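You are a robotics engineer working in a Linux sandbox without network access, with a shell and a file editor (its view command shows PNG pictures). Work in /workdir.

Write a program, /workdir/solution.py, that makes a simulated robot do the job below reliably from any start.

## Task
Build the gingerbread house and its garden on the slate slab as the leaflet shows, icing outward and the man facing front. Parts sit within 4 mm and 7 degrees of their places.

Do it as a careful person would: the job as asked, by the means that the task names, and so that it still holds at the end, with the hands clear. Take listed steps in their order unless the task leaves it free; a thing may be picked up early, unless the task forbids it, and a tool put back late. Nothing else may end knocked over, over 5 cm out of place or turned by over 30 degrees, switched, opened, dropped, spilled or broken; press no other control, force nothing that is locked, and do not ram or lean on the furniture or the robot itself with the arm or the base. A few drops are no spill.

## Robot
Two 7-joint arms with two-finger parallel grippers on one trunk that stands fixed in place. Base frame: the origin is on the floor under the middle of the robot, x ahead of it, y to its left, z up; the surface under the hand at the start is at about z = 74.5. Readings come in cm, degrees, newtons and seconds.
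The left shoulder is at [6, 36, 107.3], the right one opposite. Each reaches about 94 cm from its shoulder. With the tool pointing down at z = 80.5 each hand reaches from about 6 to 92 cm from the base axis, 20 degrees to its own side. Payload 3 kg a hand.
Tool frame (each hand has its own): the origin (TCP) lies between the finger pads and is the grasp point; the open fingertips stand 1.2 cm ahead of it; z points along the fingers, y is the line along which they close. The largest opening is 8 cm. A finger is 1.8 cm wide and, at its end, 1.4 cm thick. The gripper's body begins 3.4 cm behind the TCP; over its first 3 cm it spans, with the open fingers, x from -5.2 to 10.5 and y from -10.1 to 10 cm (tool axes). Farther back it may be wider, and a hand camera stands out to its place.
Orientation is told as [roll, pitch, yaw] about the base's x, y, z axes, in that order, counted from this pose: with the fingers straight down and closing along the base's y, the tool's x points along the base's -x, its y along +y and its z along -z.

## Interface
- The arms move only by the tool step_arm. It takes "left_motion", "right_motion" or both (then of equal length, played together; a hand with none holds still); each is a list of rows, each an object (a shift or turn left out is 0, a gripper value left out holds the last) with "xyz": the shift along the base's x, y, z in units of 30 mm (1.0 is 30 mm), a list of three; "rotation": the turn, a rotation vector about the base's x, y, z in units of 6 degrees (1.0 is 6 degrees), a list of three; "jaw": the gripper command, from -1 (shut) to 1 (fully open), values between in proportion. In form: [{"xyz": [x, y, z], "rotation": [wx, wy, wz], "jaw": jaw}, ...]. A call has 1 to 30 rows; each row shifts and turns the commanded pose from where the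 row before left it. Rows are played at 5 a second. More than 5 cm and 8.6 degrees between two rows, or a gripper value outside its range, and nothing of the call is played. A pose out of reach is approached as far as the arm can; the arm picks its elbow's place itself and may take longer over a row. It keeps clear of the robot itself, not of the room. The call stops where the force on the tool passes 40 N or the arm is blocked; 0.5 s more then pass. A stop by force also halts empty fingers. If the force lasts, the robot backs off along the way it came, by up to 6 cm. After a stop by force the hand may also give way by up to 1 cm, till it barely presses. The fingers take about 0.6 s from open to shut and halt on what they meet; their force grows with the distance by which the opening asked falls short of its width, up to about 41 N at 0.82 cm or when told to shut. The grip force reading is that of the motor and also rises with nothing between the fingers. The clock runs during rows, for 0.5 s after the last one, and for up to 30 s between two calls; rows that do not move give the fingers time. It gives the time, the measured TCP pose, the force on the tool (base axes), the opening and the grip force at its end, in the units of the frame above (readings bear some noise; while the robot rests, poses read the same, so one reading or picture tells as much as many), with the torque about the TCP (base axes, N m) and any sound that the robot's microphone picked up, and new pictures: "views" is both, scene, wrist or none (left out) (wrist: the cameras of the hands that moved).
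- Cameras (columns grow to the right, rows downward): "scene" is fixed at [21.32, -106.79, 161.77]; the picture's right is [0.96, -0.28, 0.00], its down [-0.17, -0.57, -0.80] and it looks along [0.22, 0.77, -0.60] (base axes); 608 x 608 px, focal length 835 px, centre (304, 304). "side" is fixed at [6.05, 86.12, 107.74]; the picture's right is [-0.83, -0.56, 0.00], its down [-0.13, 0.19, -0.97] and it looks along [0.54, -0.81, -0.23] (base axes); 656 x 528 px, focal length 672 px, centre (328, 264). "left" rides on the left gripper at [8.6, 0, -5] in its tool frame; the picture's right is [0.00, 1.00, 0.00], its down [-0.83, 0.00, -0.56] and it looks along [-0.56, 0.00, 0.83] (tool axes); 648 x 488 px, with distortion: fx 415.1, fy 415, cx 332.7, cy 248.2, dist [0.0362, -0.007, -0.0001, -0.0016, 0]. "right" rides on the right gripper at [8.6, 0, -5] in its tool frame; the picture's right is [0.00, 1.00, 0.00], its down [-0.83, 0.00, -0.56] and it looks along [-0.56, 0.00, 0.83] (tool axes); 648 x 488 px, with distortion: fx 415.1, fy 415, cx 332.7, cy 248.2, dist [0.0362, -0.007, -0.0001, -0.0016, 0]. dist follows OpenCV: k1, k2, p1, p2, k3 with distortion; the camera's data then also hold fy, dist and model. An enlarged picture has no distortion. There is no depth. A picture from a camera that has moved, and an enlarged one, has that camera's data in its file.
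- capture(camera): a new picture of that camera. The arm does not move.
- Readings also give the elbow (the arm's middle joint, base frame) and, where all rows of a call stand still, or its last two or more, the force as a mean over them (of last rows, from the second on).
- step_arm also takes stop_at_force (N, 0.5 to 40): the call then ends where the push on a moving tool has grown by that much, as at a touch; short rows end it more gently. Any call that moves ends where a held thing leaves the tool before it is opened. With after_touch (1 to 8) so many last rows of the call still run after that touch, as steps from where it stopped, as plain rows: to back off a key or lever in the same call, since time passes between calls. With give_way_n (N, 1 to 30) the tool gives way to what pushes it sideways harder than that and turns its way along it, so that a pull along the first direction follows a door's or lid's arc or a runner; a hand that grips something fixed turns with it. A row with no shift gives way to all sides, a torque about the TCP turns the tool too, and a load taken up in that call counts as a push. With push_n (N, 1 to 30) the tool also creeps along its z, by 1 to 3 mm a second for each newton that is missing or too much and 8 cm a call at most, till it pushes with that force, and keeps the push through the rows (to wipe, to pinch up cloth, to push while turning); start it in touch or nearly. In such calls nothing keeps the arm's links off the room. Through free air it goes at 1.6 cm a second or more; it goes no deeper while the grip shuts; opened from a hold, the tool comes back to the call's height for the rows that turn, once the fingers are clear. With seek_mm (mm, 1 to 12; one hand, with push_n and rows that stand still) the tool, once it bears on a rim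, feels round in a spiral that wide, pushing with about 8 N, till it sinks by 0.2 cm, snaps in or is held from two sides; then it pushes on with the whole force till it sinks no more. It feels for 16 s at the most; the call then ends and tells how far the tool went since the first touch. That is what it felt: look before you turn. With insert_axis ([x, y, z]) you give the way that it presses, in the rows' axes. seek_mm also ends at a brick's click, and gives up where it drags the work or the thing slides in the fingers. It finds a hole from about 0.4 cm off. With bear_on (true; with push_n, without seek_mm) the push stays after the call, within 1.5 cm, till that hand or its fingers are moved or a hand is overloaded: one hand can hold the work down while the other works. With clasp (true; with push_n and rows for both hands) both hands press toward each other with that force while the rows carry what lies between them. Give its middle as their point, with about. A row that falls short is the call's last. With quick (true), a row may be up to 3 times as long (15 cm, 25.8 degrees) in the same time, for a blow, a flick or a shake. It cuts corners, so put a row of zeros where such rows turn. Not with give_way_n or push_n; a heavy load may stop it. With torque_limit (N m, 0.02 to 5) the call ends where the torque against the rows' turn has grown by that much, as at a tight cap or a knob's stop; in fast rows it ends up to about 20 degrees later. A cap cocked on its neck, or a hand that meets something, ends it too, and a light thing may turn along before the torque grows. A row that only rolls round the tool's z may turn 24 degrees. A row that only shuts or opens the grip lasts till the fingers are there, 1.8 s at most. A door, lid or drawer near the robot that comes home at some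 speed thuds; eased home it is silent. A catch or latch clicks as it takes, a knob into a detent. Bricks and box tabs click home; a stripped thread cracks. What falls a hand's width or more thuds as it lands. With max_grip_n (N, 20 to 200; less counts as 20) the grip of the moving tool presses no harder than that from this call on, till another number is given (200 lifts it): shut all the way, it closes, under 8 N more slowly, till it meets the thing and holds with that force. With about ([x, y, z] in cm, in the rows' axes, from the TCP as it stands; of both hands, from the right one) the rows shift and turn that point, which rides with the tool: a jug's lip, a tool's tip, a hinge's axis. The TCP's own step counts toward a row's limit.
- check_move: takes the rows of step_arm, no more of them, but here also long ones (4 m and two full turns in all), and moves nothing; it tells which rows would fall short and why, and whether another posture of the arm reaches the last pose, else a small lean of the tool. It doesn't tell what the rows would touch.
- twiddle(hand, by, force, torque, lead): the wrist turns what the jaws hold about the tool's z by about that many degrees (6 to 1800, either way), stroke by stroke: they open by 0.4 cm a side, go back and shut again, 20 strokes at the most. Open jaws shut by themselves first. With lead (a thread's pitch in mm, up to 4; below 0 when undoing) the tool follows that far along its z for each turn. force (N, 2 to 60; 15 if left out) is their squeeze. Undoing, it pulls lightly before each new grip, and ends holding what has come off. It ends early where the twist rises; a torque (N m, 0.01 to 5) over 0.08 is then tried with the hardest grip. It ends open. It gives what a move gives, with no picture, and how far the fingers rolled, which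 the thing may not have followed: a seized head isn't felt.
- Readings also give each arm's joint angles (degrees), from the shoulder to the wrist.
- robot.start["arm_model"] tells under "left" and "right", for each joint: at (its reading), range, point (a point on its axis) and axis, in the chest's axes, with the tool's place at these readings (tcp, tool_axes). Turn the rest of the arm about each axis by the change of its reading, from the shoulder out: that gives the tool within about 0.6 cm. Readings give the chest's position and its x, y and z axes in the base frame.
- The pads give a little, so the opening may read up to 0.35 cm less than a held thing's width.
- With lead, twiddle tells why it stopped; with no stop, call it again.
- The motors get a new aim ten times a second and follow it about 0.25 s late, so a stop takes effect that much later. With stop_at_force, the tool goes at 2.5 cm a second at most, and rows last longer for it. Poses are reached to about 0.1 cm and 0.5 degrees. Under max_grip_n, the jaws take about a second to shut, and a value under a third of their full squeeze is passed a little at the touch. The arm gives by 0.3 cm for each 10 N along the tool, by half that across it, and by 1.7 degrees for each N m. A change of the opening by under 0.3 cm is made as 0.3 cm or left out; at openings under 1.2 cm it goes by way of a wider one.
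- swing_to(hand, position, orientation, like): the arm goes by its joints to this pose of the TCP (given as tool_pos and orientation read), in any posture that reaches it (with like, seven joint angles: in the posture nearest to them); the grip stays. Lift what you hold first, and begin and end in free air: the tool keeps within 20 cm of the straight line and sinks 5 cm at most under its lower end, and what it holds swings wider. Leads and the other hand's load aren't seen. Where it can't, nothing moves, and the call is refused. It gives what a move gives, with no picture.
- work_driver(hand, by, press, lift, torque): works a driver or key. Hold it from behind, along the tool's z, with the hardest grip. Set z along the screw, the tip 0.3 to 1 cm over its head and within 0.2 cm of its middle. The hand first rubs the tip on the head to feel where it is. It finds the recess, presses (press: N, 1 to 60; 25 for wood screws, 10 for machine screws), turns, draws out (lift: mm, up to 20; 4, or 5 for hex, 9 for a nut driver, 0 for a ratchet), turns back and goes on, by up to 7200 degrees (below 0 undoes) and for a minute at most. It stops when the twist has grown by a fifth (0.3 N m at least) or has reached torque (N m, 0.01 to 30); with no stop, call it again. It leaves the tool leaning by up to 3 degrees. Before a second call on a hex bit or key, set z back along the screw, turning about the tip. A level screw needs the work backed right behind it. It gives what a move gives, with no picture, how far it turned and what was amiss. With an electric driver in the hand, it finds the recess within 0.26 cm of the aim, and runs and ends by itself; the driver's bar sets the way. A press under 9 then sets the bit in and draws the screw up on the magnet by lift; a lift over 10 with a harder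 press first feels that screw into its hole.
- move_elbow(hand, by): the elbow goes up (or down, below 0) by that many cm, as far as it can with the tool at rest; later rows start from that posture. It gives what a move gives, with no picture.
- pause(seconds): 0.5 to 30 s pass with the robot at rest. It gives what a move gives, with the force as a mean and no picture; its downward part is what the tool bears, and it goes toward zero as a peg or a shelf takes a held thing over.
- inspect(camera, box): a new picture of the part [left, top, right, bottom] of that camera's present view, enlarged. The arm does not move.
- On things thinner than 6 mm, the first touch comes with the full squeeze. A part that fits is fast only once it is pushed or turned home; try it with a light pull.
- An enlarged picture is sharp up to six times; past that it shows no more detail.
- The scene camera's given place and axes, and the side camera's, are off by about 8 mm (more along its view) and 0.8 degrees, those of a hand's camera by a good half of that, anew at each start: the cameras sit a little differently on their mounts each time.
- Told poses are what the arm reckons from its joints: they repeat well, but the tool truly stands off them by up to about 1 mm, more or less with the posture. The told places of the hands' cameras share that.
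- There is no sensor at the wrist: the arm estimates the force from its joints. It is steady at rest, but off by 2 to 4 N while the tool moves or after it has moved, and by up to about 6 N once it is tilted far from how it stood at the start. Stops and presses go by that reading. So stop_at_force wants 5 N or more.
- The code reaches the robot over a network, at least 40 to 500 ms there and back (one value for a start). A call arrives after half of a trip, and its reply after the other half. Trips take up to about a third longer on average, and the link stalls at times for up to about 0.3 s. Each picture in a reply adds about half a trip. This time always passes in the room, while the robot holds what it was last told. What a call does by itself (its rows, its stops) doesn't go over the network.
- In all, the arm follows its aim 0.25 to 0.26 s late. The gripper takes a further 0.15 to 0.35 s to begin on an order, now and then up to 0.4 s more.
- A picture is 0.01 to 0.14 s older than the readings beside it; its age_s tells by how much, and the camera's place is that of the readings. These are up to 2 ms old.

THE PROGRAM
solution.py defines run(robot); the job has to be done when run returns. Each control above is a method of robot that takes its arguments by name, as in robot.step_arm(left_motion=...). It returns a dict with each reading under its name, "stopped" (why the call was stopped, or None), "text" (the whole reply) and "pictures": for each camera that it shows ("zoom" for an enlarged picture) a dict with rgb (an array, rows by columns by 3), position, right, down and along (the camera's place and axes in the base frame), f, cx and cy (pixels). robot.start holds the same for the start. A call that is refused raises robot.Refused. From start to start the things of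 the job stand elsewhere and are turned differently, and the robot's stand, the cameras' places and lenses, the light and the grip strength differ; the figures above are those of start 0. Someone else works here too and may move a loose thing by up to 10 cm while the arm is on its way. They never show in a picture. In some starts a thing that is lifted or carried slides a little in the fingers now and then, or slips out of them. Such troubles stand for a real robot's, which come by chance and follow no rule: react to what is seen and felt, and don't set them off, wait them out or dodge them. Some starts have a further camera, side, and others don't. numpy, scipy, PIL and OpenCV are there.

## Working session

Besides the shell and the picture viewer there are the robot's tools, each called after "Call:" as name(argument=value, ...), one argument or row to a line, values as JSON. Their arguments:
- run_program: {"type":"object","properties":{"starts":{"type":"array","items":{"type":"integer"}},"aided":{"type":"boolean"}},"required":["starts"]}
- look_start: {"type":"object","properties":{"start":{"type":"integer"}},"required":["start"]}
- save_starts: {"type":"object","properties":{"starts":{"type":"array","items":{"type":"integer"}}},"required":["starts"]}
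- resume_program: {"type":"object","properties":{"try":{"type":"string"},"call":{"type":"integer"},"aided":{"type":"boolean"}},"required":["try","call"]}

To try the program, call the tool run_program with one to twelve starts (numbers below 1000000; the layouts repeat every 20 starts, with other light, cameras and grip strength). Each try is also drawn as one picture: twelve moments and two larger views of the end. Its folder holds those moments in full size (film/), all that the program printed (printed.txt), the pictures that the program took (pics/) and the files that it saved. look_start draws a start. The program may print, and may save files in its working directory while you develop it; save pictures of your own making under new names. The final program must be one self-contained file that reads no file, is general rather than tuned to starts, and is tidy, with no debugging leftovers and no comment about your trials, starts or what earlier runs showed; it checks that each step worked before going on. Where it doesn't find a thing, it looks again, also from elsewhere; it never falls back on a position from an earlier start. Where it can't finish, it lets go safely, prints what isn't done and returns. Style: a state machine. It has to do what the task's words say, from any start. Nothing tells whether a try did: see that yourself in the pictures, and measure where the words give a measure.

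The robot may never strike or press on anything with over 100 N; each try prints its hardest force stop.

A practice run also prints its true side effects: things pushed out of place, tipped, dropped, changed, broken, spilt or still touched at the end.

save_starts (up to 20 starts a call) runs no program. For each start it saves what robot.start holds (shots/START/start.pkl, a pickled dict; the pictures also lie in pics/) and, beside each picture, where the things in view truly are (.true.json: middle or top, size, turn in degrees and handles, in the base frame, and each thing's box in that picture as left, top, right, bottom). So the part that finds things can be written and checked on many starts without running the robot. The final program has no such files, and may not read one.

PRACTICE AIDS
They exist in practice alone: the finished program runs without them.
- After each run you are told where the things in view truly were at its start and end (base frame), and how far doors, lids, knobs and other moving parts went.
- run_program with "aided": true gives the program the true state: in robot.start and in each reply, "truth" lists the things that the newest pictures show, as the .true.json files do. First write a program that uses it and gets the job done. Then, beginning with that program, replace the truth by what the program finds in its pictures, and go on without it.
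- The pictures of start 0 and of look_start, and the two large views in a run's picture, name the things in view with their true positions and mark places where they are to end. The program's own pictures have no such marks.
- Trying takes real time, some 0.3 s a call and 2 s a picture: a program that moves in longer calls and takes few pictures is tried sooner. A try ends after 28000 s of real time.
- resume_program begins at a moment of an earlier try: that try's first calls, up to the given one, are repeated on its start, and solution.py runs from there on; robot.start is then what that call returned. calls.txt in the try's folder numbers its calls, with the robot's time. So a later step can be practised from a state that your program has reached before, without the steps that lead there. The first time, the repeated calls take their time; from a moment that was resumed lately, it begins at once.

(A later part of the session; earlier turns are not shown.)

```bash
cd /workdir; ls; wc -l src/*; cat build.sh
```

```text
__pycache__
build.sh
dev
pics
runs
shots
solution.py
src
start0
   220 src/a_geometry.py
   259 src/b_shapes.py
   229 src/c_arm.py
   233 src/d_fit.py
   295 src/e_find.py
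   468 src/f_plan.py
   230 src/g_shop.py
   360 src/h_job.py
  2294 total
#!/bin/sh
# build.sh [dev file ...]: concatenates the sources (and dev extras) into solution.py
cd /workdir; cat src/*.py "$@" > solution.py; python3 -m py_compile solution.py && wc -l solution.py
```

```bash
cd /workdir; cat src/a_geometry.py src/c_arm.py
```

```text
"""Builds the gingerbread house and its garden on the slate slab.

Lengths are in cm and angles in degrees. Poses are 4 x 4 matrices.
"""
from collections import Counter, defaultdict
from contextlib import suppress
from dataclasses import dataclass, replace
from functools import cached_property, lru_cache
from itertools import combinations, islice, product

import cv2
import numpy as np
from scipy.optimize import least_squares
from scipy.spatial.distance import cdist
from scipy.spatial.transform import Rotation


# ---------------------------------------------------------------- geometry

UP = np.array([0.0, 0.0, 1.0])


def shift(x=0.0, y=0.0, z=0.0):
    pose = np.eye(4)
    pose[:3, 3] = x, y, z
    return pose


def turn(axes, degrees):
    pose = np.eye(4)
    pose[:3, :3] = Rotation.from_euler(axes, degrees, degrees=True).as_matrix()
    return pose


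def frame(x, y, z, origin=(0, 0, 0)):
    """The pose with these axes, made exactly orthonormal."""
    pose = shift(*origin)
    pose[:3, :3] = Rotation.from_matrix(np.array([x, y, z], float).T).as_matrix()
    return pose


def twist(vector):
    """The pose for a shift and a rotation vector."""
    pose = shift(*vector[:3])
    pose[:3, :3] = cv2.Rodrigues(np.radians(np.array(vector[3:], float)))[0]
    return pose


def untwist(pose):
    return np.r_[pose[:3, 3], Rotation.from_matrix(pose[:3, :3]).as_rotvec(degrees=True)]


def inverse(pose):
    result = np.eye(4)
    result[:3, :3] = pose[:3, :3].T
    result[:3, 3] = -pose[:3, :3].T @ pose[:3, 3]
    return result


def apply(pose, points):
    return np.asarray(points, float) @ pose[:3, :3].T + pose[:3, 3]


def unit(vectors):
    vectors = np.asarray(vectors, float)
    return vectors / np.maximum(np.linalg.norm(vectors, axis=-1, keepdims=True), 1e-9)


def moved(pose, step):
    """The pose shifted along the base's axes."""
    return shift(*step) @ pose


def difference(start, end):
    """Shift and rotation vector from one pose to another, in the base's axes."""
    rotation = Rotation.from_matrix(end[:3, :3] @ start[:3, :3].T)
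    return np.r_[end[:3, 3] - start[:3, 3], rotation.as_rotvec(degrees=True)]


def advanced(pose, step):
    """The pose after a shift and a turn about its own origin, in the base's axes."""
    result = twist(np.r_[0, 0, 0, step[3:]]) @ pose
    result[:3, 3] = pose[:3, 3] + step[:3]
    return result


def gap(a, b):
    """Distance and angle between two poses."""
    step = difference(a, b)
    return np.linalg.norm(step[:3]), np.linalg.norm(step[3:])


def heading(vector):
    return np.degrees(np.arctan2(vector[1], vector[0]))


def wrapped(degrees):
    return (degrees + 180.0) % 360.0 - 180.0


def few(items, count):
    return items[np.random.default_rng(0).permutation(len(items))[:count]]


def arc(x, y, radius, first=0.0, last=360.0, count=16):
    angles = np.radians(np.linspace(first, last, count, endpoint=last - first < 360))
    return [(x + radius * np.cos(a), y + radius * np.sin(a)) for a in angles]


def mirrored(half):
    """A whole outline from its right half, which runs from the bottom to the top."""
    return list(half) + [(-x, y) for x, y in reversed(half) if abs(x) > 1e-6]


def rectangle(x0, x1, y0, y1):
    return [(x0, y0), (x1, y0), (x1, y1), (x0, y1)]


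def spaced(a, b, step):
    """Points spread evenly between two others, without the ends."""
    count = max(1, round(np.linalg.norm(np.subtract(b, a)) / step))
    return np.add(a, np.outer((np.arange(count) + 0.5) / count, np.subtract(b, a)))


def outline_distance(outline, points):
    """Signed distance from a polygon, negative inside."""
    side = np.roll(outline, -1, axis=0) - outline
    offset = points[:, None, :] - outline
    along = np.clip((offset * side).sum(2) / (side * side).sum(1), 0, 1)
    distance = np.linalg.norm(offset - along[..., None] * side, axis=2).min(1)
    straddles = (offset[..., 1] >= 0) != (offset[..., 1] >= side[:, 1])
    to_left = (side[:, 0] * offset[..., 1] > side[:, 1] * offset[..., 0]) == (side[:, 1] > 0)
    return np.where((straddles & to_left).sum(1) % 2, -distance, distance)


class Prism:
    """An outline in the xy plane of a pose, drawn out along its z from low to high."""

    def __init__(self, outline, low, high, pose=np.eye(4), colour=None):
        outline = np.array(outline, float)
        clockwise = cv2.contourArea(outline.astype(np.float32), oriented=True) < 0
        self.outline = outline[::-1] if clockwise else outline
        self.low, self.high, self.pose, self.colour = low, high, pose, colour
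        self.box = np.array([[*outline.min(0), low], [*outline.max(0), high]])
        self.to_own = inverse(pose)
        self.corners = apply(pose, [(x, y, z) for z in (low, high) for x, y in self.outline])

    def own_distance(self, points):
        across = outline_distance(self.outline, points[:, :2])
        along = np.maximum(self.low - points[:, 2], points[:, 2] - self.high)
        outside = np.hypot(np.maximum(across, 0), np.maximum(along, 0))
        return outside + np.minimum(np.maximum(across, along), 0)

    def distance(self, points, reach=3.0):
        """Signed distances of the points; exact up to the reach."""
        points = apply(self.to_own, points)
        distance = np.maximum(self.box[0] - points, points - self.box[1]).max(1)
        near = distance < reach
        distance[near] = self.own_distance(points[near])
        return distance

    def hides(self, points, eye, margin=0.0):
        """Which of the points cannot be seen from the eye for this prism."""
        points = apply(self.to_own, points)
        ray = apply(self.to_own, eye) - points
        ray[np.abs(ray) < 1e-9] = 1e-9
        a, b = (self.box[0] - margin - points) / ray, (self.box[1] + margin - points) / ray
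        enter = np.maximum(np.minimum(a, b).max(1), 0)
        leave = np.minimum(np.maximum(a, b).min(1), 1)
        hidden = enter < leave
        if hidden.any():
            steps = np.linspace(enter[hidden], leave[hidden], 14)[1:-1, :, None]
            samples = (points[hidden] + steps * ray[hidden]).reshape(-1, 3)
            hidden[hidden] = (self.own_distance(samples).reshape(12, -1) < margin).any(0)
        return hidden

    def edges(self, step):
        """Points on the edges, with the edge's direction and the normals of its two faces."""
        found = []
        corners = np.c_[self.outline, np.zeros(len(self.outline))]
        ways = unit(np.roll(corners, -1, axis=0) - corners)
        normals = np.cross(ways, UP)
        for i, corner in enumerate(corners):
            for height, face in ((self.low, -UP), (self.high, UP)):
                for point in spaced(corner, corners[(i + 1) % len(corners)], step):
                    found.append((point + height * UP, ways[i], normals[i], face))
            for point in spaced(corner + self.low * UP, corner + self.high * UP, step / 2):
                found.append((point, UP, normals[i], normals[i - 1]))
        found = np.array(found) @ self.pose[:3, :3].T
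        found[:, 0] += self.pose[:3, 3]
        return found

    def faces(self, step):
        """Points on the faces, with their normals."""
        found = []
        grid = np.stack(np.meshgrid(*[spaced([a], [b], step)[:, 0] for a, b in self.box.T[:2]]), -1)
        grid = grid.reshape(-1, 2)
        for point in grid[outline_distance(self.outline, grid) < -0.1]:
            found += [((*point, self.low), -UP), ((*point, self.high), UP)]
        for a, b in zip(self.outline, np.roll(self.outline, -1, axis=0)):
            normal = np.cross(unit([*(b - a), 0]), UP)
            for height in spaced([self.low], [self.high], step)[:, 0]:
                found += [((*point, height), normal) for point in spaced(a, b, step)]
        found = np.array(found) @ self.pose[:3, :3].T
        found[:, 0] += self.pose[:3, 3]
        return found


def room(solids, poses, points, reach):
    """The least distance, up to the reach, between the points and the solids at a pose or at each of several."""
    corners = np.concatenate([solid.corners for solid in solids])
    local = (points - poses[..., None, :3, 3]) @ poses[..., :3, :3]
    near = ((local > corners.min(0) - reach) & (local < corners.max(0) + reach)).all(-1)
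    distances = np.full(near.shape, float(reach))
    distances[near] = np.min([solid.distance(local[near], reach) for solid in solids], axis=0)
    return distances.min(-1, initial=reach)


def lowest(solids, pose):
    return min(apply(pose, solid.corners)[:, 2].min() for solid in solids)


# ---------------------------------------------------------------- the arms

FINGERS_DOWN = turn("y", 180)
FULL_OPENING = 8.0
EMPTY = 0.4
GRIP_FORCE, DRAG_FORCE = 20.0, 5.0
MAX_ROWS = 30
APPROACH = 4.5
GRASP_PLAY = 1.6
RELEASE_PLAY = 1.0
JOINT_MARGIN, AT_EASE = 6.0, 18.0
COLUMN_RADIUS = 14.5
CAMERA_PLACE = frame((0, 1, 0), (-0.827, 0, -0.562), (-0.562, 0, 0.827), (8.6, 0, -5))


class Trouble(Exception):
    """A step did not work."""


class Slipped(Trouble):
    """The held part has left the fingers."""

    def __init__(self, part):
        super().__init__(f"the {part.kind} slipped out of the fingers")
        self.part = part


class Chain:
    """The kinematics of one arm."""

    def __init__(self, model, chest):
        self.rest, self.limits = np.array(model["at"]), np.array(model["range"])
        self.points = apply(chest, model["point"])
        self.axes = np.array(model["axis"]) @ chest[:3, :3].T
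        self.tool = chest @ frame(*model["tool_axes"], model["tcp"])
        self.shoulder = self.points[0]
        self.outward = np.sign(self.shoulder[1])

    def forward(self, joints):
        """The tool's pose, and a point on and the direction of each joint's axis."""
        pose, points, axes = np.eye(4), np.empty((7, 3)), np.empty((7, 3))
        for i, angle in enumerate(np.radians(joints - self.rest)):
            points[i], axes[i] = pose[:3, :3] @ self.points[i] + pose[:3, 3], pose[:3, :3] @ self.axes[i]
            step = np.eye(4)
            step[:3, :3] = cv2.Rodrigues(self.axes[i] * angle)[0]
            step[:3, 3] = self.points[i] - step[:3, :3] @ self.points[i]
            pose = pose @ step
        return pose @ self.tool, points, axes

    def ease(self, joints):
        """How many degrees the joints are from their limits, from a stretched elbow and from a straight wrist."""
        if joints is None:
            return -np.inf
        return min(*(joints - self.limits[:, 0]), *(self.limits[:, 1] - joints), joints[3] - 29, abs(joints[5]) + 3)

    def follow(self, goal, seed):
        """Joint angles near the seed that reach the pose without a roll of the upper arm, or None."""
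        joints, free = np.array(seed, float), [0, 1, 3, 4, 5, 6]
        for _ in range(20):
            tool, points, axes = self.forward(joints)
            error = difference(tool, goal)
            if np.abs(error).max() < 0.03:
                return joints
            jacobian = np.c_[np.radians(np.cross(axes, tool[:3, 3] - points)), axes][free]
            step = np.linalg.solve(jacobian @ jacobian.T + 1e-4 * np.eye(6), jacobian @ error)
            joints[free] += step * min(1, 25 / np.abs(step).max())
        return None

    def posture(self, goal, roll):
        """Joint angles that reach the pose with the upper arm rolled so far and the elbow high, or None."""
        toward = heading(goal[:3, 3] - self.shoulder) * self.axes[0, 2]
        seed = np.array([toward - 0.8 * roll, 15, roll, 110, 0, 60, 0])
        left = self.forward(seed)[0][:3, :3].T @ goal[:3, :3]
        seed[6] = heading((left[0, 0] + left[1, 1], left[1, 0] - left[0, 1])) * np.sign(self.axes[6] @ self.tool[:3, 2])
        joints = self.follow(goal, seed)
        if joints is None:
            return None
        elbow = self.forward(joints)[1][3]
        if roll and (abs(joints[1]) > 50 or elbow[1] * self.outward < 22):
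            return None
        joints[6] = wrapped(joints[6] - self.limits[6].mean()) + self.limits[6].mean()
        return joints

    def solve(self, goal):
        """Joint angles that reach the pose at ease, with the elbow as upright as that allows; or None."""
        stretch, postures = np.linalg.norm(apply(goal, (0, 0, -21)) - self.shoulder), [None]
        for roll in [] if stretch > 82 else [0] if stretch > 62 else [0, 30, -30, 55, -55, 75, -75]:
            postures.append(self.posture(goal, roll * self.outward))
            if self.ease(postures[-1]) > AT_EASE:
                break
        best = max(postures, key=self.ease)
        return best if self.ease(best) > JOINT_MARGIN and self.clears_column(best) else None

    def spheres(self, joints):
        """Centres and radii of spheres that cover the arm and its hand."""
        tool, points, _ = self.forward(joints)
        line = [points[0], points[3], points[4], apply(tool, (0, 0, -21)), apply(tool, (0, 0, -10))]
        links = np.concatenate([np.linspace(a, b, count)
                                for a, b, count in zip(line, line[1:], (5, 7, 2, 3))])
        hand = apply(tool, [(0, -7, -7), (0, 7, -7), (8.5, 0, -7), (0, 0, -2)])
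        return np.r_[links, hand], np.r_[np.full(len(links), 7.0), np.full(len(hand), 4.5)]

    def link_room(self, joints, points):
        """The least distance between the points and the arm from its elbow to its wrist."""
        centres, radii = (values[5:14] for values in self.spheres(joints))
        points = points[points[:, 2] > centres[:, 2].min() - 12]
        return (cdist(points, centres) - radii).min(initial=5.0)

    def clears_column(self, joints):
        """Whether the arm keeps its distance from the column on which the other arm stands."""
        centres, radii = self.spheres(joints)
        offsets = centres - self.shoulder * (1, -1, 1)
        offsets[:, 2] = np.maximum(offsets[:, 2], 0)
        return (np.linalg.norm(offsets, axis=1) - radii).min() > COLUMN_RADIUS


class Arm:
    """One arm with its gripper and its camera."""

    def __init__(self, robot, side):
        self.robot, self.side = robot, side
        chest = frame(*robot.start["chest axes"], robot.start["chest position"])
        self.chain = Chain(robot.start["arm_model"][side], chest)
        self.mount = np.eye(4)
        self.cast = np.array([0.08, 0.07])
        self.held = None
        self.in_hand = None
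        self.retreat = None
        self.dead_ends = []
        self.read(robot.start)
        self.aim = self.pose

    def read(self, reply):
        self.pose = (shift(*reply[f"{self.side}_tool_pos"])
                     @ turn("xyz", reply[f"{self.side}_orientation"]) @ FINGERS_DOWN)
        self.joints = np.array(reply[f"{self.side}_joint angles"])
        self.opening = reply[f"{self.side}_grip_width"]
        if self.held:
            self.held.pose = self.pose @ self.in_hand
            if self.opening < EMPTY:
                part, self.held = self.held, None
                self.aim = self.pose
                raise Slipped(part)

    def finish(self, reply, aim):
        """Takes in the reply to a motion, and tells whether it ran to its end."""
        self.read(reply)
        arrived = not reply["stopped"] and gap(self.pose, aim)[0] < 0.6
        self.aim = aim if arrived else self.pose
        return arrived

    def move(self, goal, pace=3.0, **options):
        """Goes in a straight line, by so many cm a row. False where it was stopped."""
        step = difference(self.aim, goal)
        if np.abs(step).max() < 0.01:
            return True
        count = int(max(np.linalg.norm(step[:3]) / pace, np.linalg.norm(step[3:]) / min(8, 6 * pace))) + 1
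        step = step / count
        row = {"xyz": list(step[:3] / 3), "rotation": list(step[3:] / 6)}
        for done in range(0, count, MAX_ROWS):
            rows = [row] * min(MAX_ROWS, count - done)
            reply = self.robot.step_arm(**{f"{self.side}_motion": rows}, **options)
            if not self.finish(reply, advanced(self.aim, step * len(rows))):
                return False
        return True

    def swing(self, goal, joints, splits=3):
        """Goes by the joints, in shorter legs where the robot refuses a long one. False where it finds no way."""
        orientation = Rotation.from_matrix((goal @ FINGERS_DOWN)[:3, :3]).as_euler("xyz", degrees=True)
        try:
            reply = self.robot.swing_to(hand=self.side, position=list(goal[:3, 3]),
                                        orientation=list(orientation), like=list(joints))
        except self.robot.Refused:
            halfway = (self.joints + joints) / 2
            return splits > 0 and (self.swing(self.chain.forward(halfway)[0], halfway, splits - 1)
                                   and self.swing(goal, joints, splits - 1))
        if not self.finish(reply, goal):
            raise Trouble(f"the {self.side} arm was stopped on its way")
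        return True

    def set_jaws(self, opening):
        row = {"jaw": 2 * min(opening / FULL_OPENING, 1) - 1}
        self.read(self.robot.step_arm(**{f"{self.side}_motion": [row]}, max_grip_n=GRIP_FORCE))

    def hold(self, part, pose):
        if not self.held:
            self.retreat = None
        self.held, self.in_hand, part.pose = part, inverse(self.pose) @ pose, pose

    def let_go(self, way_back):
        self.held, self.retreat = None, self.aim @ shift(z=-way_back)
        self.set_jaws(self.opening + RELEASE_PLAY + 0.1)

    def withdraw(self):
        """Takes the hand back out from among the things, if it is there."""
        retreat, self.retreat = self.retreat, None
        return retreat is None or self.move(retreat, 0.5, stop_at_force=15)

    def set_down(self):
        """Lowers the held part till it touches something, and lets go of it."""
        height = lowest(self.held.shape.solids, self.held.pose) - TABLE_HEIGHT
        self.move(moved(self.aim, -(height + 1) * UP), 0.3, stop_at_force=6)
        self.let_go(APPROACH)
        self.withdraw()

    def drag(self, change):
        """Feels down for what lies under the fingers, and draws it along by this change of its pose."""
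        self.move(self.aim @ shift(z=1.2), 0.12, stop_at_force=6)
        self.move(change @ self.aim, 0.3, push_n=DRAG_FORCE, stop_at_force=20)
        self.retreat = self.aim @ shift(z=-APPROACH)
        self.withdraw()

    def solids(self):
        """The hand's solids, each with the pose that it is given in."""
        return [(solid, self.pose) for solid in HAND_BODY + finger_solids(round(self.opening, 2))]

    def camera_pose(self, picture):
        """Where the camera is, by the picture's told axes and the calibrated mount."""
        told = frame(picture["right"], picture["down"], picture["along"])
        told[:3, 3] = self.pose[:3, 3] + (told @ inverse(CAMERA_PLACE))[:3, :3] @ CAMERA_PLACE[:3, 3]
        return told @ self.mount


def looking(target, distance, azimuth, elevation, roll=0.0):
    """The tool's pose whose camera looks at the target, along that heading and so far down."""
    camera = turn("z", azimuth) @ turn("y", elevation) @ frame((0, 1, 0), (0, 0, 1), (1, 0, 0)) @ turn("z", roll)
    return shift(*target) @ camera @ shift(z=-distance) @ inverse(CAMERA_PLACE)
```

```bash
cd /workdir; cat src/f_plan.py
```

```text
# ---------------------------------------------------------------- planning

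PICK_TILT, PLACE_TILT = 60.0, 50.0
STAND_OFF = 13.0
LINK_ROOM = 2.5
BOARD_CLEARANCE = TABLE_HEIGHT + 1.8
# Ways out from among the things: the shift and the turn for each cm of height.
STRAIGHT_UP = np.r_[UP, 0, 0, 0]
SLANTWISE = STRAIGHT_UP + np.random.default_rng(0).normal(size=(40, 6)) * (0.3, 0.3, 0, 1.5, 1.5, 0)

# Grips across a plate's edges: the middle (x, z), the closing line's angle from x, and the width.
EDGE_GRIPS = {"wall": [(x, 3.0, 90, 6.0) for x in (-5.55, -2.5, 0, 2.5, 5.55)],
              "door gable": [(side * 3.8, 2.4, 0, 4.8) for side in (-1, 1)] + [(0, 7.8, 90, 6.8)]
              + [(side * 5.85, 3.52, 90, 7.05) for side in (-1, 1)],
              "plain gable": [(side * 5.85, 3.52, 90, 7.05) for side in (-1, 1)],
              "short tree": [(0, 3.0, 90, 6.0), (0, 0.5, 0, 5.6), (0, 2.7, 0, 4.6), (0, 4.6, 0, 3.6)],
              "tall tree": [(0, 0.5, 0, 5.6), (0, 2.7, 0, 4.6), (0, 4.6, 0, 3.6)],
              "man": [(0, 3.95, 0, 4.88), (0, 5.5, 0, 2.2), (0, 0.25, 0, 3.8)],
              "fence": [(0, 1.3, 0, 6.4), (0, 2.0, 0, 6.4)] + [(x, 1.7, 90, 3.4) for x in (-0.8, 0.8)]}
# Ways to set the pads on a grip's middle, with a cost: deep, by their tips, by their corners, and a little aslant.
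EDGE_HOLDS = [(turn("x", roll) @ shift(aside, 0, -back), cost + abs(roll) / 8) for roll in (0, -7, 7)
              for aside, back, cost in ((0, 0, 0), (0, 0.35, 0.15), (0, 0.65, 0.6), (0, 0.95, 1.2), (0, 1.05, 2.0),
                                        (0.5, 0.92, 1.7), (-0.5, 0.92, 1.7), (0.5, 1.04, 2.4), (-0.5, 1.04, 2.4))]
KNOB_HOLDS = [(shift(z=-back), cost) for back, cost in ((0.6, 0), (0.85, 0.3), (1.1, 0.9))]


def skins(things):
    return np.concatenate([apply(thing.pose, thing.shape.skin) for thing in things] + [np.zeros((0, 3))])


def opening_for(width, play):
    return round(min(width + play, FULL_OPENING), 1)


@dataclass(eq=False)
class Grip:
    """The tool's pose in a part's frame, the width between the pads, and how poor a hold it is."""
    kind: str
    pose: np.ndarray
    width: float
    cost: float = 0.0

    def resembles(self, other):
        return (np.abs(self.pose - other.pose) < (0.3, 0.3, 0.3, 0.9)).all()

    @cached_property
    def fits(self):
        """Whether the fingers get there, and meet the part first where they are meant to."""
        skin = SHAPES[self.kind].skin
        way_in = np.array([self.pose @ shift(z=-back) for back in (0, 1.5, 3)])
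        return (room(finger_solids(round(self.width + 0.4, 1)), self.pose, skin, 0.2) > 0
                and room(finger_solids(opening_for(self.width, GRASP_PLAY)), way_in, skin, 0.3).min() > 0.2)


def grip_centres(kind):
    """Poses whose y is a line to close along, with the width there, a cost, and the ways to set the pads on it."""
    body = SHAPES[kind].solids[0]
    if kind == "stick":
        for y in (0, -3, 3):
            yield shift(y=y) @ turn("z", 90), 1.0, abs(y) / 2, [(shift(z=-0.8), 0)]
        return
    pad = np.mgrid[-0.8:0.81:0.2, -0.8:0.81:0.2].reshape(2, -1).T
    for point in np.mgrid[-5.6:5.7:0.8, -6.6:11:0.6].reshape(2, -1).T:
        depth = -outline_distance(body.outline, np.r_[[point], pad + point])
        if (depth > 0).mean() > 0.35 and depth[0] < 2.1:
            cost = 2 * (depth <= 0).mean() + abs(point[0]) / 4 + 0.5 * max(0, 1.8 - depth[0]) + 2 * (kind == "roof")
            centre = body.pose @ shift(*point, (body.low + body.high) / 2) @ inverse(FACING)
            yield centre, THICKNESS, cost, [(shift(z=-0.25), 0)]
    for x, z, angle, width in EDGE_GRIPS.get(kind, []):
        yield shift(x, 0, z) @ turn("y", angle) @ turn("z", 90), width, 1.8 + abs(x) / 4, EDGE_HOLDS
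    if kind == "roof":
        for y in (0, -3.5, 3.5):
            yield shift(0, y, THICKNESS / 2) @ turn("z", 90), 7.2, 1.8 + abs(y) / 4, EDGE_HOLDS
        for angle in (0, 90):
            yield shift(z=THICKNESS + 0.8) @ turn("z", angle), 1.7, 0, KNOB_HOLDS


@lru_cache(maxsize=None)
def grips(kind):
    """All grips that keep the hand's body off the part itself."""
    shape, found = SHAPES[kind], []
    points = np.r_[shape.solids[0].corners, few(shape.skin, 100)]
    rounds = np.array([turn("y", angle) @ turn("z", flip) @ FINGERS_DOWN
                       for angle in range(0, 360, 15) for flip in (0, 180)])
    for centre, width, cost, holds in grip_centres(kind):
        for hold, extra in holds:
            poses = centre @ rounds @ hold
            found += [Grip(kind, pose, width, cost + extra + 2.5 * (0.4 - spare))
                      for pose, spare in zip(poses, room(HAND_BODY, poses, points, 0.4)) if spare > 0.25]
    return found


def equivalents(kind, pose):
    """The poses in which a part looks the same."""
    if kind == "stick":
        return [pose @ turn("z", flip) @ turn("y", roll) for flip in (0, 180) for roll in range(0, 360, 15)]
    return [pose, pose @ turn("z", 180)] if kind in ("roof", "short tree", "tall tree", "fence") else [pose]


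def slant(tools, limit):
    """A cost for how far the tool is from pointing down; infinite beyond the limit."""
    tilts = np.degrees(np.arccos(np.clip(-tools[..., 2, 2], -1, 1)))
    return np.where(tilts < limit, tilts ** 2 / 2500, np.inf)


def floor_under(part):
    return min(lowest(part.shape.solids, part.pose), TABLE_HEIGHT + BOARD_THICKNESS + 0.3)


def crowding(tool, width, play, points, floor, slack=0.0):
    """A cost for how little room the hand has, shut at this pose and open on its way there; infinite for none."""
    def too_tight():
        return fingers + slack <= 0.07 or body + slack <= 0.3

    way_in = np.array([tool @ shift(z=-back) for back in (0.0, 1.5, APPROACH)])
    opened, shut = (finger_solids(opening_for(width, extra)) for extra in (play, 0))
    body, fingers = lowest(HAND_BODY, tool) - BOARD_CLEARANCE + 0.8, lowest(opened, tool) - floor
    if not too_tight():
        body = min(body, room(HAND_BODY, way_in, points, 1.2).min())
    if not too_tight():
        fingers = min(fingers, room(opened, way_in, points, 0.4).min(), room(shut, tool, points, 0.4))
    return np.inf if too_tight() else 2.5 * (1.2 - body) + 3 * (0.4 - fingers)


def posture(arm, tool, around):
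    """Joint angles that reach the pose with the arm clear of the points, or None."""
    joints = arm.chain.solve(tool)
    return joints if joints is not None and arm.chain.link_room(joints, around) > LINK_ROOM else None


def strain(arm, tool, rise, around):
    """A cost for how near the arm is to its limits at this pose and above it; infinite where it cannot get there."""
    cost = 0.0
    for pose in (tool, moved(tool, rise * UP), tool @ shift(z=-APPROACH)):
        joints = posture(arm, pose, around)
        failures = sum(np.less(gap(pose, dead_end), (3, 20)).all() for dead_end in arm.dead_ends)
        if joints is None or failures > 1:
            return np.inf
        cost = max(cost, max(AT_EASE - arm.chain.ease(joints), 0) / 8 + abs(joints[2]) / 100 + 2 * failures)
    return cost


def arm_gap(arm, joints, other, other_joints):
    (a, a_radii), (b, b_radii) = arm.chain.spheres(joints), other.chain.spheres(other_joints)
    return (np.linalg.norm(a[:, None] - b, axis=2) - a_radii[:, None] - b_radii).min()


@dataclass
class Plan:
    """A hand and its grip; where the part goes to, and how far above that it is let go."""
    cost: float = np.inf
    arm: Arm = None
    grip: Grip = None
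    goal: np.ndarray = None
    drop: float = 0.0

    def __bool__(self):
        return bool(self.cost < np.inf)

    def plus(self, cost):
        return replace(self, cost=self.cost + cost)


def cheapest(plans):
    return min(plans, key=lambda plan: plan.cost, default=Plan())


class Planner:
    """Chooses hands and grips for one part among the other things, and avoids grips that have failed."""

    def __init__(self, arms, part, target, rise, others, failures):
        self.arms, self.part, self.rise, self.others = arms, part, rise, others
        self.goals = equivalents(part.kind, target)
        self.around = skins(others)
        self.at_part, self.at_target = (self.around[np.linalg.norm(self.around - pose[:3, 3], axis=1) < 30]
                                        for pose in (part.pose, target))
        self.grips = grips(part.kind)
        self.poses = np.array([grip.pose for grip in self.grips])
        self.costs = np.array([grip.cost + 1.5 * sum(map(grip.resembles, failures)) for grip in self.grips])
        self.pick_slants = slant(part.pose @ self.poses, PICK_TILT)
        self.place_slants = np.min([slant(goal @ self.poses, PLACE_TILT) for goal in self.goals], axis=0)
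        self.floor = floor_under(part)
        self.fitting, self.setting = lru_cache(None)(self.fitting), lru_cache(None)(self.setting)

    def taking(self, index):
        """A plan for each hand that can take the part where it lies with the grip of this number."""
        grip = self.grips[index]
        tool = self.part.pose @ grip.pose
        cost = crowding(tool, grip.width, GRASP_PLAY, self.at_part, self.floor)
        if cost == np.inf or not grip.fits:
            return []
        cost += self.costs[index] + self.pick_slants[index]
        plans = [Plan(cost + np.linalg.norm(tool[:3, 3] - arm.chain.shoulder) / 60, arm, grip) for arm in self.arms]
        return list(filter(None, (plan.plus(strain(plan.arm, tool, 3, self.around)) for plan in plans)))

    def fitting(self, grip, slack=0.0):
        """Plans for how a hand with this grip has room at the part's place."""
        def plan(goal, drop):
            tool = moved(goal @ grip.pose, drop * UP)
            cost = crowding(tool, grip.width, RELEASE_PLAY, self.at_target, 0, slack) + 2.5 * drop
            return Plan(cost, None, grip, goal, drop)

        slants = slant(np.array(self.goals) @ grip.pose, PLACE_TILT + 40 * slack)
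        plans = [cheapest(plan(self.goals[i], drop) for drop in (0.05, 0.35)).plus(slants[i])
                 for i in np.argsort(slants)[:6] if slants[i] < np.inf]
        return list(filter(None, plans))

    def setting(self, arm, grip, slack=0.0):
        """The best way for this hand and grip to set the part in its place."""
        return cheapest(replace(plan, arm=arm).plus(strain(arm, plan.goal @ grip.pose, self.rise, self.around))
                        for plan in self.fitting(grip, slack))

    def transfer(self):
        """The best plan by which one hand takes the part and sets it in."""
        best, bounds = Plan(), self.costs + self.pick_slants + self.place_slants
        for index in np.argsort(bounds):
            if bounds[index] + 0.6 >= best.cost:
                break
            best = cheapest([best] + [self.setting(plan.arm, plan.grip).plus(plan.cost) for plan in self.taking(index)])
        return best

    @cached_property
    def takings(self):
        """All plans to take the part, the best first."""
        plans = [plan for index in np.flatnonzero(self.pick_slants < np.inf) for plan in self.taking(index)]
        return sorted(plans, key=lambda plan: plan.cost)

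    def fetch(self):
        """The best plan to take the part, only to put it down again."""
        return cheapest(self.takings)

    def relay(self):
        """The best plan to take the part such that the other hand can take it over and set it in."""
        tried, plans = [], []
        for plan in self.takings:
            if not any(plan.arm is earlier.arm and plan.grip.resembles(earlier.grip) for earlier in tried):
                tried.append(plan)
                plans += filter(None, [plan.plus(self.handover(plan.arm, plan.grip).cost)])
            if len(plans) == 8 or len(tried) == 40:
                break
        return cheapest(plans)

    def handover(self, giver, held, meeting=None):
        """The best plan for the other hand to take the part over; its goal is where the hands meet."""
        taker = next(arm for arm in self.arms if arm is not giver)
        skin = few(hand_skin(opening_for(held.width, RELEASE_PLAY)), 700)
        skin = np.concatenate([apply(held.pose @ shift(z=-back), skin) for back in (0, 5)])
        options, bounds = [], self.costs + self.place_slants
        apart = self.poses[:, :3, 2] @ held.pose[:3, 2] < 0.4
        for index in (i for i in np.argsort(bounds) if apart[i] and bounds[i] < np.inf):
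            grip = self.grips[index]
            way_in = np.array([grip.pose @ shift(z=-back) for back in (0, 4, 8)])
            if len(options) < 40 and self.fitting(grip, 0.0) and grip.fits:
                spare = room(HAND_BODY + finger_solids(opening_for(grip.width, GRASP_PLAY)), way_in, skin, 2.0).min()
                if spare > 0.6 and self.setting(taker, grip):
                    options.append(self.setting(taker, grip).plus(self.costs[index] + 2 - spare))
        for plan in sorted(options, key=lambda plan: plan.cost)[:12]:
            for pose in self.meetings(giver, held, plan.grip) if meeting is None else [meeting]:
                if self.can_meet(pose, (giver, held), (taker, plan.grip)):
                    return replace(plan, goal=pose)
        return Plan()

    def meetings(self, giver, held, grip):
        """Poses of the part in which both hands come slantwise from above, each from its own side."""
        a, b = held.pose[:3, 2], grip.pose[:3, 2]
        up, across = -unit(a + b), unit(b - a) * giver.chain.outward
        level = inverse(frame(np.cross(across, up), across, up, self.part.shape.middle))
        middle = self.goals[0][:3, 3]
        for height, ahead, aside, yaw in product((11, 17, 24), (0, 8), (0, -14, 14), (0, -35, 35, -70, 70)):
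            yield shift(middle[0] + ahead, aside, TABLE_HEIGHT + height) @ turn("z", yaw) @ level

    def can_meet(self, pose, *hands):
        """Whether both hands reach the part there, with room around them and between the arms."""
        postures = []
        for arm, grip in hands:
            tools = np.array([pose @ grip.pose @ shift(z=-back) for back in (0, STAND_OFF)])
            postures.append([posture(arm, tool, self.around) for tool in tools])
            if (any(joints is None for joints in postures[-1]) or lowest(HAND_BODY, tools[0]) < BOARD_CLEARANCE + 1.5
                    or room(HAND_BODY + finger_solids(FULL_OPENING), tools, self.around, 2).min() < 2):
                return False
        return (room(self.part.shape.solids, pose, self.around, 2) >= 2
                and all(arm_gap(hands[0][0], postures[0][i], hands[1][0], postures[1][1 - i]) > 3.5 for i in (0, 1)))


def grounded(part, around):
    """The part as it comes to lie on the table, a board or the slab; None where the ground is not flat."""
    pose, solids = part.pose, part.shape.solids
    if part.kind in PLATES:
        normal = pose[:3, 1] * np.sign(pose[2, 1])
        tilt = unit(np.cross(normal, UP)) * np.degrees(np.arccos(min(normal[2], 1)))
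        pose = shift(*part.middle) @ twist(np.r_[0, 0, 0, tilt]) @ shift(*-part.middle) @ pose
    for ground in TABLE_HEIGHT + np.array([0, BOARD_THICKNESS, SLAB_THICKNESS]):
        laid = moved(pose, (ground - lowest(solids, pose)) * UP)
        if ground < lowest(solids, part.pose) + 0.4 and room(solids, moved(laid, 0.3 * UP), around, 0.3) > 0.2:
            return part.at(laid)
    return None


def is_in_the_open(part, arms, around):
    """Whether a hand can take the part with room to spare."""
    options, floor = grips(part.kind), floor_under(part)
    tools = part.pose @ np.array([grip.pose for grip in options])
    for index in np.flatnonzero(slant(tools, 35) < np.inf):
        grip, tool = options[index], tools[index]
        if (crowding(tool, grip.width, GRASP_PLAY, around, floor) < 1.2 and grip.fits
                and any(strain(arm, tool, 3, around) < 2 for arm in arms)):
            return True
    return False


def presses(part, arms, around):
    """Plans to set the shut fingers on top of the part, the best first."""
    spots = part.shape.spots[part.shape.colour]
    points = apply(part.pose, spots[spots[:, 1] @ part.pose[2, :3] > 0.6, 0])
    points = points[np.argsort(np.linalg.norm(points - part.middle, axis=1))]
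    plans = []
    for point, yaw, tilt in product(points[::1 + len(points) // 7], range(0, 360, 20), (0, 25, -25, 45, -45, 58, -58)):
        tool = shift(*point) @ turn("yz", (tilt, yaw)) @ FINGERS_DOWN @ shift(z=-1.2)
        tool = moved(tool, (point[2] - lowest(finger_solids(0), tool)) * UP)
        cost = crowding(tool, 0, 0, around, TABLE_HEIGHT) + slant(tool, 90) + np.linalg.norm(point - part.middle) / 2
        if cost < np.inf:
            grip = Grip(part.kind, inverse(part.pose) @ tool, 0)
            plans += filter(None, [Plan(cost + strain(arm, tool, 0, around), arm, grip) for arm in arms])
    return sorted(plans, key=lambda plan: plan.cost)


def dragging(part, arms, slab, others):
    """A plan to draw a lying part, under the shut fingers, by the shortest way to where it can be taken."""
    around, solids = skins(others), part.shape.solids
    around = around[np.linalg.norm(around - part.middle, axis=1) < 35]
    plans = [] if part.kind in PLATES and abs(part.pose[2, 1]) < 0.2 else presses(part, arms, around)
    least_room = min(room(solids, moved(part.pose, 0.2 * UP), around, 0.2), 0.15) - 0.1
    foremost = min(apply(inverse(slab.pose), part.middle)[1], -8)
    moves = product((3, 5, 8, 12), range(0, 360, 30), (0, 30, -30, 60, -60, 90, -90)) if plans else []
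    for distance, way, yaw in sorted(moves, key=lambda move: move[0] + abs(move[2]) / 15):
        step = np.r_[distance * turn("z", way)[:3, 0], yaw * UP]
        poses = np.array([advanced(shift(*part.middle), share * step) @ shift(*-part.middle) @ part.pose
                          for share in np.linspace(0, 1, 2 + int(distance + abs(yaw) / 15))[1:]])
        if (apply(inverse(slab.pose), part.middle + step[:3])[1] < foremost
                or room(solids, shift(z=0.2) @ poses, around, 0.2).min() < least_room):
            continue
        end = grounded(part.at(poses[-1]), around)
        for plan in plans[:60] if end and is_in_the_open(end, arms, around) else []:
            tools = poses @ plan.grip.pose
            if (all(crowding(tool, 0, 0, around, TABLE_HEIGHT) < 2.5 for tool in tools[::-1])
                    and is_steady(plan.arm, part.pose @ plan.grip.pose, tools[-1], around)):
                return replace(plan, goal=poses[-1])
    return Plan()


def is_steady(arm, start, end, around):
    """Whether the arm gets from one pose to the other in a straight line without a change of its posture."""
    first = arm.chain.solve(start)
    last = arm.chain.follow(end, first)
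    return (arm.chain.ease(last) > JOINT_MARGIN and np.abs(last - first).max() < 110
            and arm.chain.clears_column(last) and arm.chain.link_room(last, around) > LINK_ROOM)


def way_out(part, others):
    """The direction in which the part comes free most easily."""
    ways = [UP] + [unit((x, y, 1)) for x, y in arc(0, 0, 1, count=6)]
    around = skins(others)
    spare = [room(part.shape.solids, np.array([moved(part.pose, way * far) for far in (1, 2, 3, 4)]), around, 0.3).sum()
             for way in ways]
    return ways[0 if spare[0] > max(spare) - 1.0 else np.argmax(spare)]


def stations(arm, other, centre, others, directions):
    """Those of the camera's distances, azimuths and elevations that are within reach and clear."""
    around = skins(others)
    for direction in directions:
        tool = looking(centre, *direction)
        joints = posture(arm, tool, around)
        if (joints is not None and tool[0, 3] > 18 and arm_gap(arm, joints, other, other.joints) > 5
                and room(HAND_BODY + finger_solids(FULL_OPENING), tool, around, 4) >= 4):
            yield tool, joints


def viewpoints(arm, other, thing, others, descent):
    """Tool poses from which the arm's camera sees the thing well, now and after a descent; the best first."""
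    spots = np.concatenate([few(spots, 60 if colour == thing.shape.colour else 12)
                            for colour, spots in thing.shape.spots.items() if colour != "bare"])
    points, normals = apply(thing.pose, spots[:, 0]), spots[:, 1] @ thing.pose[:3, :3].T
    standing, centre = blockers_for(thing, others), thing.middle - descent / 2 * UP

    def visibility(eye, lower):
        sight = unit(eye - points + lower)
        shown = np.clip((sight * normals).sum(1), 0, 0.7)
        for solid, pose in standing + [(solid, moved(pose, -lower)) for solid, pose in other.solids()]:
            shown[solid.hides(apply(inverse(pose), points - lower + 0.3 * sight), apply(inverse(pose), eye))] = 0
        return shown.mean()

    found, other_sight = [], unit((other.pose @ CAMERA_PLACE)[:3, 3] - thing.middle)
    for tool, joints in stations(arm, other, centre, others + [thing],
                                 product((28, 36), range(0, 360, 20), (25, 40, 55, 75))):
        eye = (tool @ CAMERA_PLACE)[:3, 3]
        effort = np.linalg.norm(eye - centre) / 200 + np.abs(joints - arm.joints).max() / 800
        sameness = 0.3 * (unit(eye - centre) @ other_sight) ** 2 if other.held else 0
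        found.append((min(visibility(eye, lower * UP) for lower in {0, descent}) * (1 - effort - sameness), tool))
    return [tool for _, tool in sorted(found, key=lambda option: -option[0])]


def routes(arm, other, goal, others, floor):
    """Clear ways to the goal, the lowest first: up to one pose, by the joints to another, and down."""
    around = skins(others)
    load = [(HAND_BODY + finger_solids(round(arm.opening, 1)), np.eye(4))]
    load += [(arm.held.shape.solids, arm.in_hand)] if arm.held else []
    least_gap = min(1.5, arm_gap(arm, arm.joints, other, other.joints) - 0.5)

    def spare(tool):
        return min(room(solids, tool @ pose, around, 2.5) for solids, pose in load)

    def clear(tool, joints):
        return (all(lowest(solids, tool @ pose) > floor + 2 for solids, pose in load) and spare(tool) >= 2.5
                and arm_gap(arm, joints, other, other.joints) > least_gap
                and arm.chain.link_room(joints, around) > LINK_ROOM)

    def climb(foot, seed, way):
        least_room = min(spare(foot), 0.8) - 0.1
        for height in (0, 3, 6, 10, 14, 19, 25) if way is STRAIGHT_UP else (1.5, 3, 4.5, 6, 8, 10, 12, 14, 17, 20):
            tool = advanced(foot, height * way)
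            joints = arm.chain.follow(tool, seed) if height else seed
            if height and (arm.chain.ease(joints) < 3 or np.abs(joints - seed).max() > 45
                           or way is not STRAIGHT_UP and spare(tool) < least_room):
                return
            if clear(tool, joints):
                yield height, tool, joints
            seed = joints

    def ladder(foot, seed):
        rungs = []
        for way in [STRAIGHT_UP, *SLANTWISE]:
            top = max((tool[2, 3] for _, tool, _ in rungs), default=0)
            if top > TABLE_HEIGHT + 19:
                break
            rungs += [rung for rung in climb(foot, seed, way) if rung[1][2, 3] > top]
        return rungs

    final = arm.chain.solve(goal)
    if final is None or arm_gap(arm, final, other, other.joints) < 3:
        return
    for (_, start, first), (_, end, last) in sorted(product(ladder(arm.aim, arm.joints), ladder(goal, final)),
                                                    key=lambda pair: pair[0][0] + pair[1][0]):
        count = int(gap(start, end)[0] / 2 + np.abs(last - first).max() / 10) + 1
        if all(clear(arm.chain.forward(joints)[0], joints) for joints in np.linspace(first, last, count + 2)[1:-1]):
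            yield start, end, last


def free_spots(arm, slab, others):
    """Tool poses that have the held part just above the table or a board, the most open places first."""
    around, part = skins(others), arm.held
    load = [(HAND_BODY + finger_solids(FULL_OPENING), np.eye(4)), (part.shape.solids, arm.in_hand)]
    spots = []
    for x, y in product(range(-40, 41, 4), range(-8, 21, 3)):
        point = apply(slab.pose, (x, y, 0))
        distances = np.linalg.norm(around[:, :2] - point[:2], axis=1)
        ground = around[distances < 1, 2].max(initial=TABLE_HEIGHT)
        if ground < TABLE_HEIGHT + BOARD_THICKNESS + 0.2:
            edge, tall = (distances[around[:, 2] > ground + height].min(initial=15) for height in (0.3, 4))
            spots.append((min(edge, 8) + 0.4 * tall - abs(point[1]) / 10, np.r_[point[:2], ground]))
    for (_, spot), yaw in product(sorted(spots, key=lambda spot: -spot[0]), (0, 45, -45, 90, -90)):
        tool = shift(*spot) @ turn("z", yaw) @ shift(*-part.middle) @ arm.pose
        tool = moved(tool, UP * (spot[2] + 1.6 - min(lowest(solids, tool @ pose) for solids, pose in load)))
        if (all(room(solids, tool @ pose, around, 1.5) >= 1.5 for solids, pose in load)
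                and strain(arm, tool, 2, around) < 2):
            yield moved(tool, 1.5 * UP)
```

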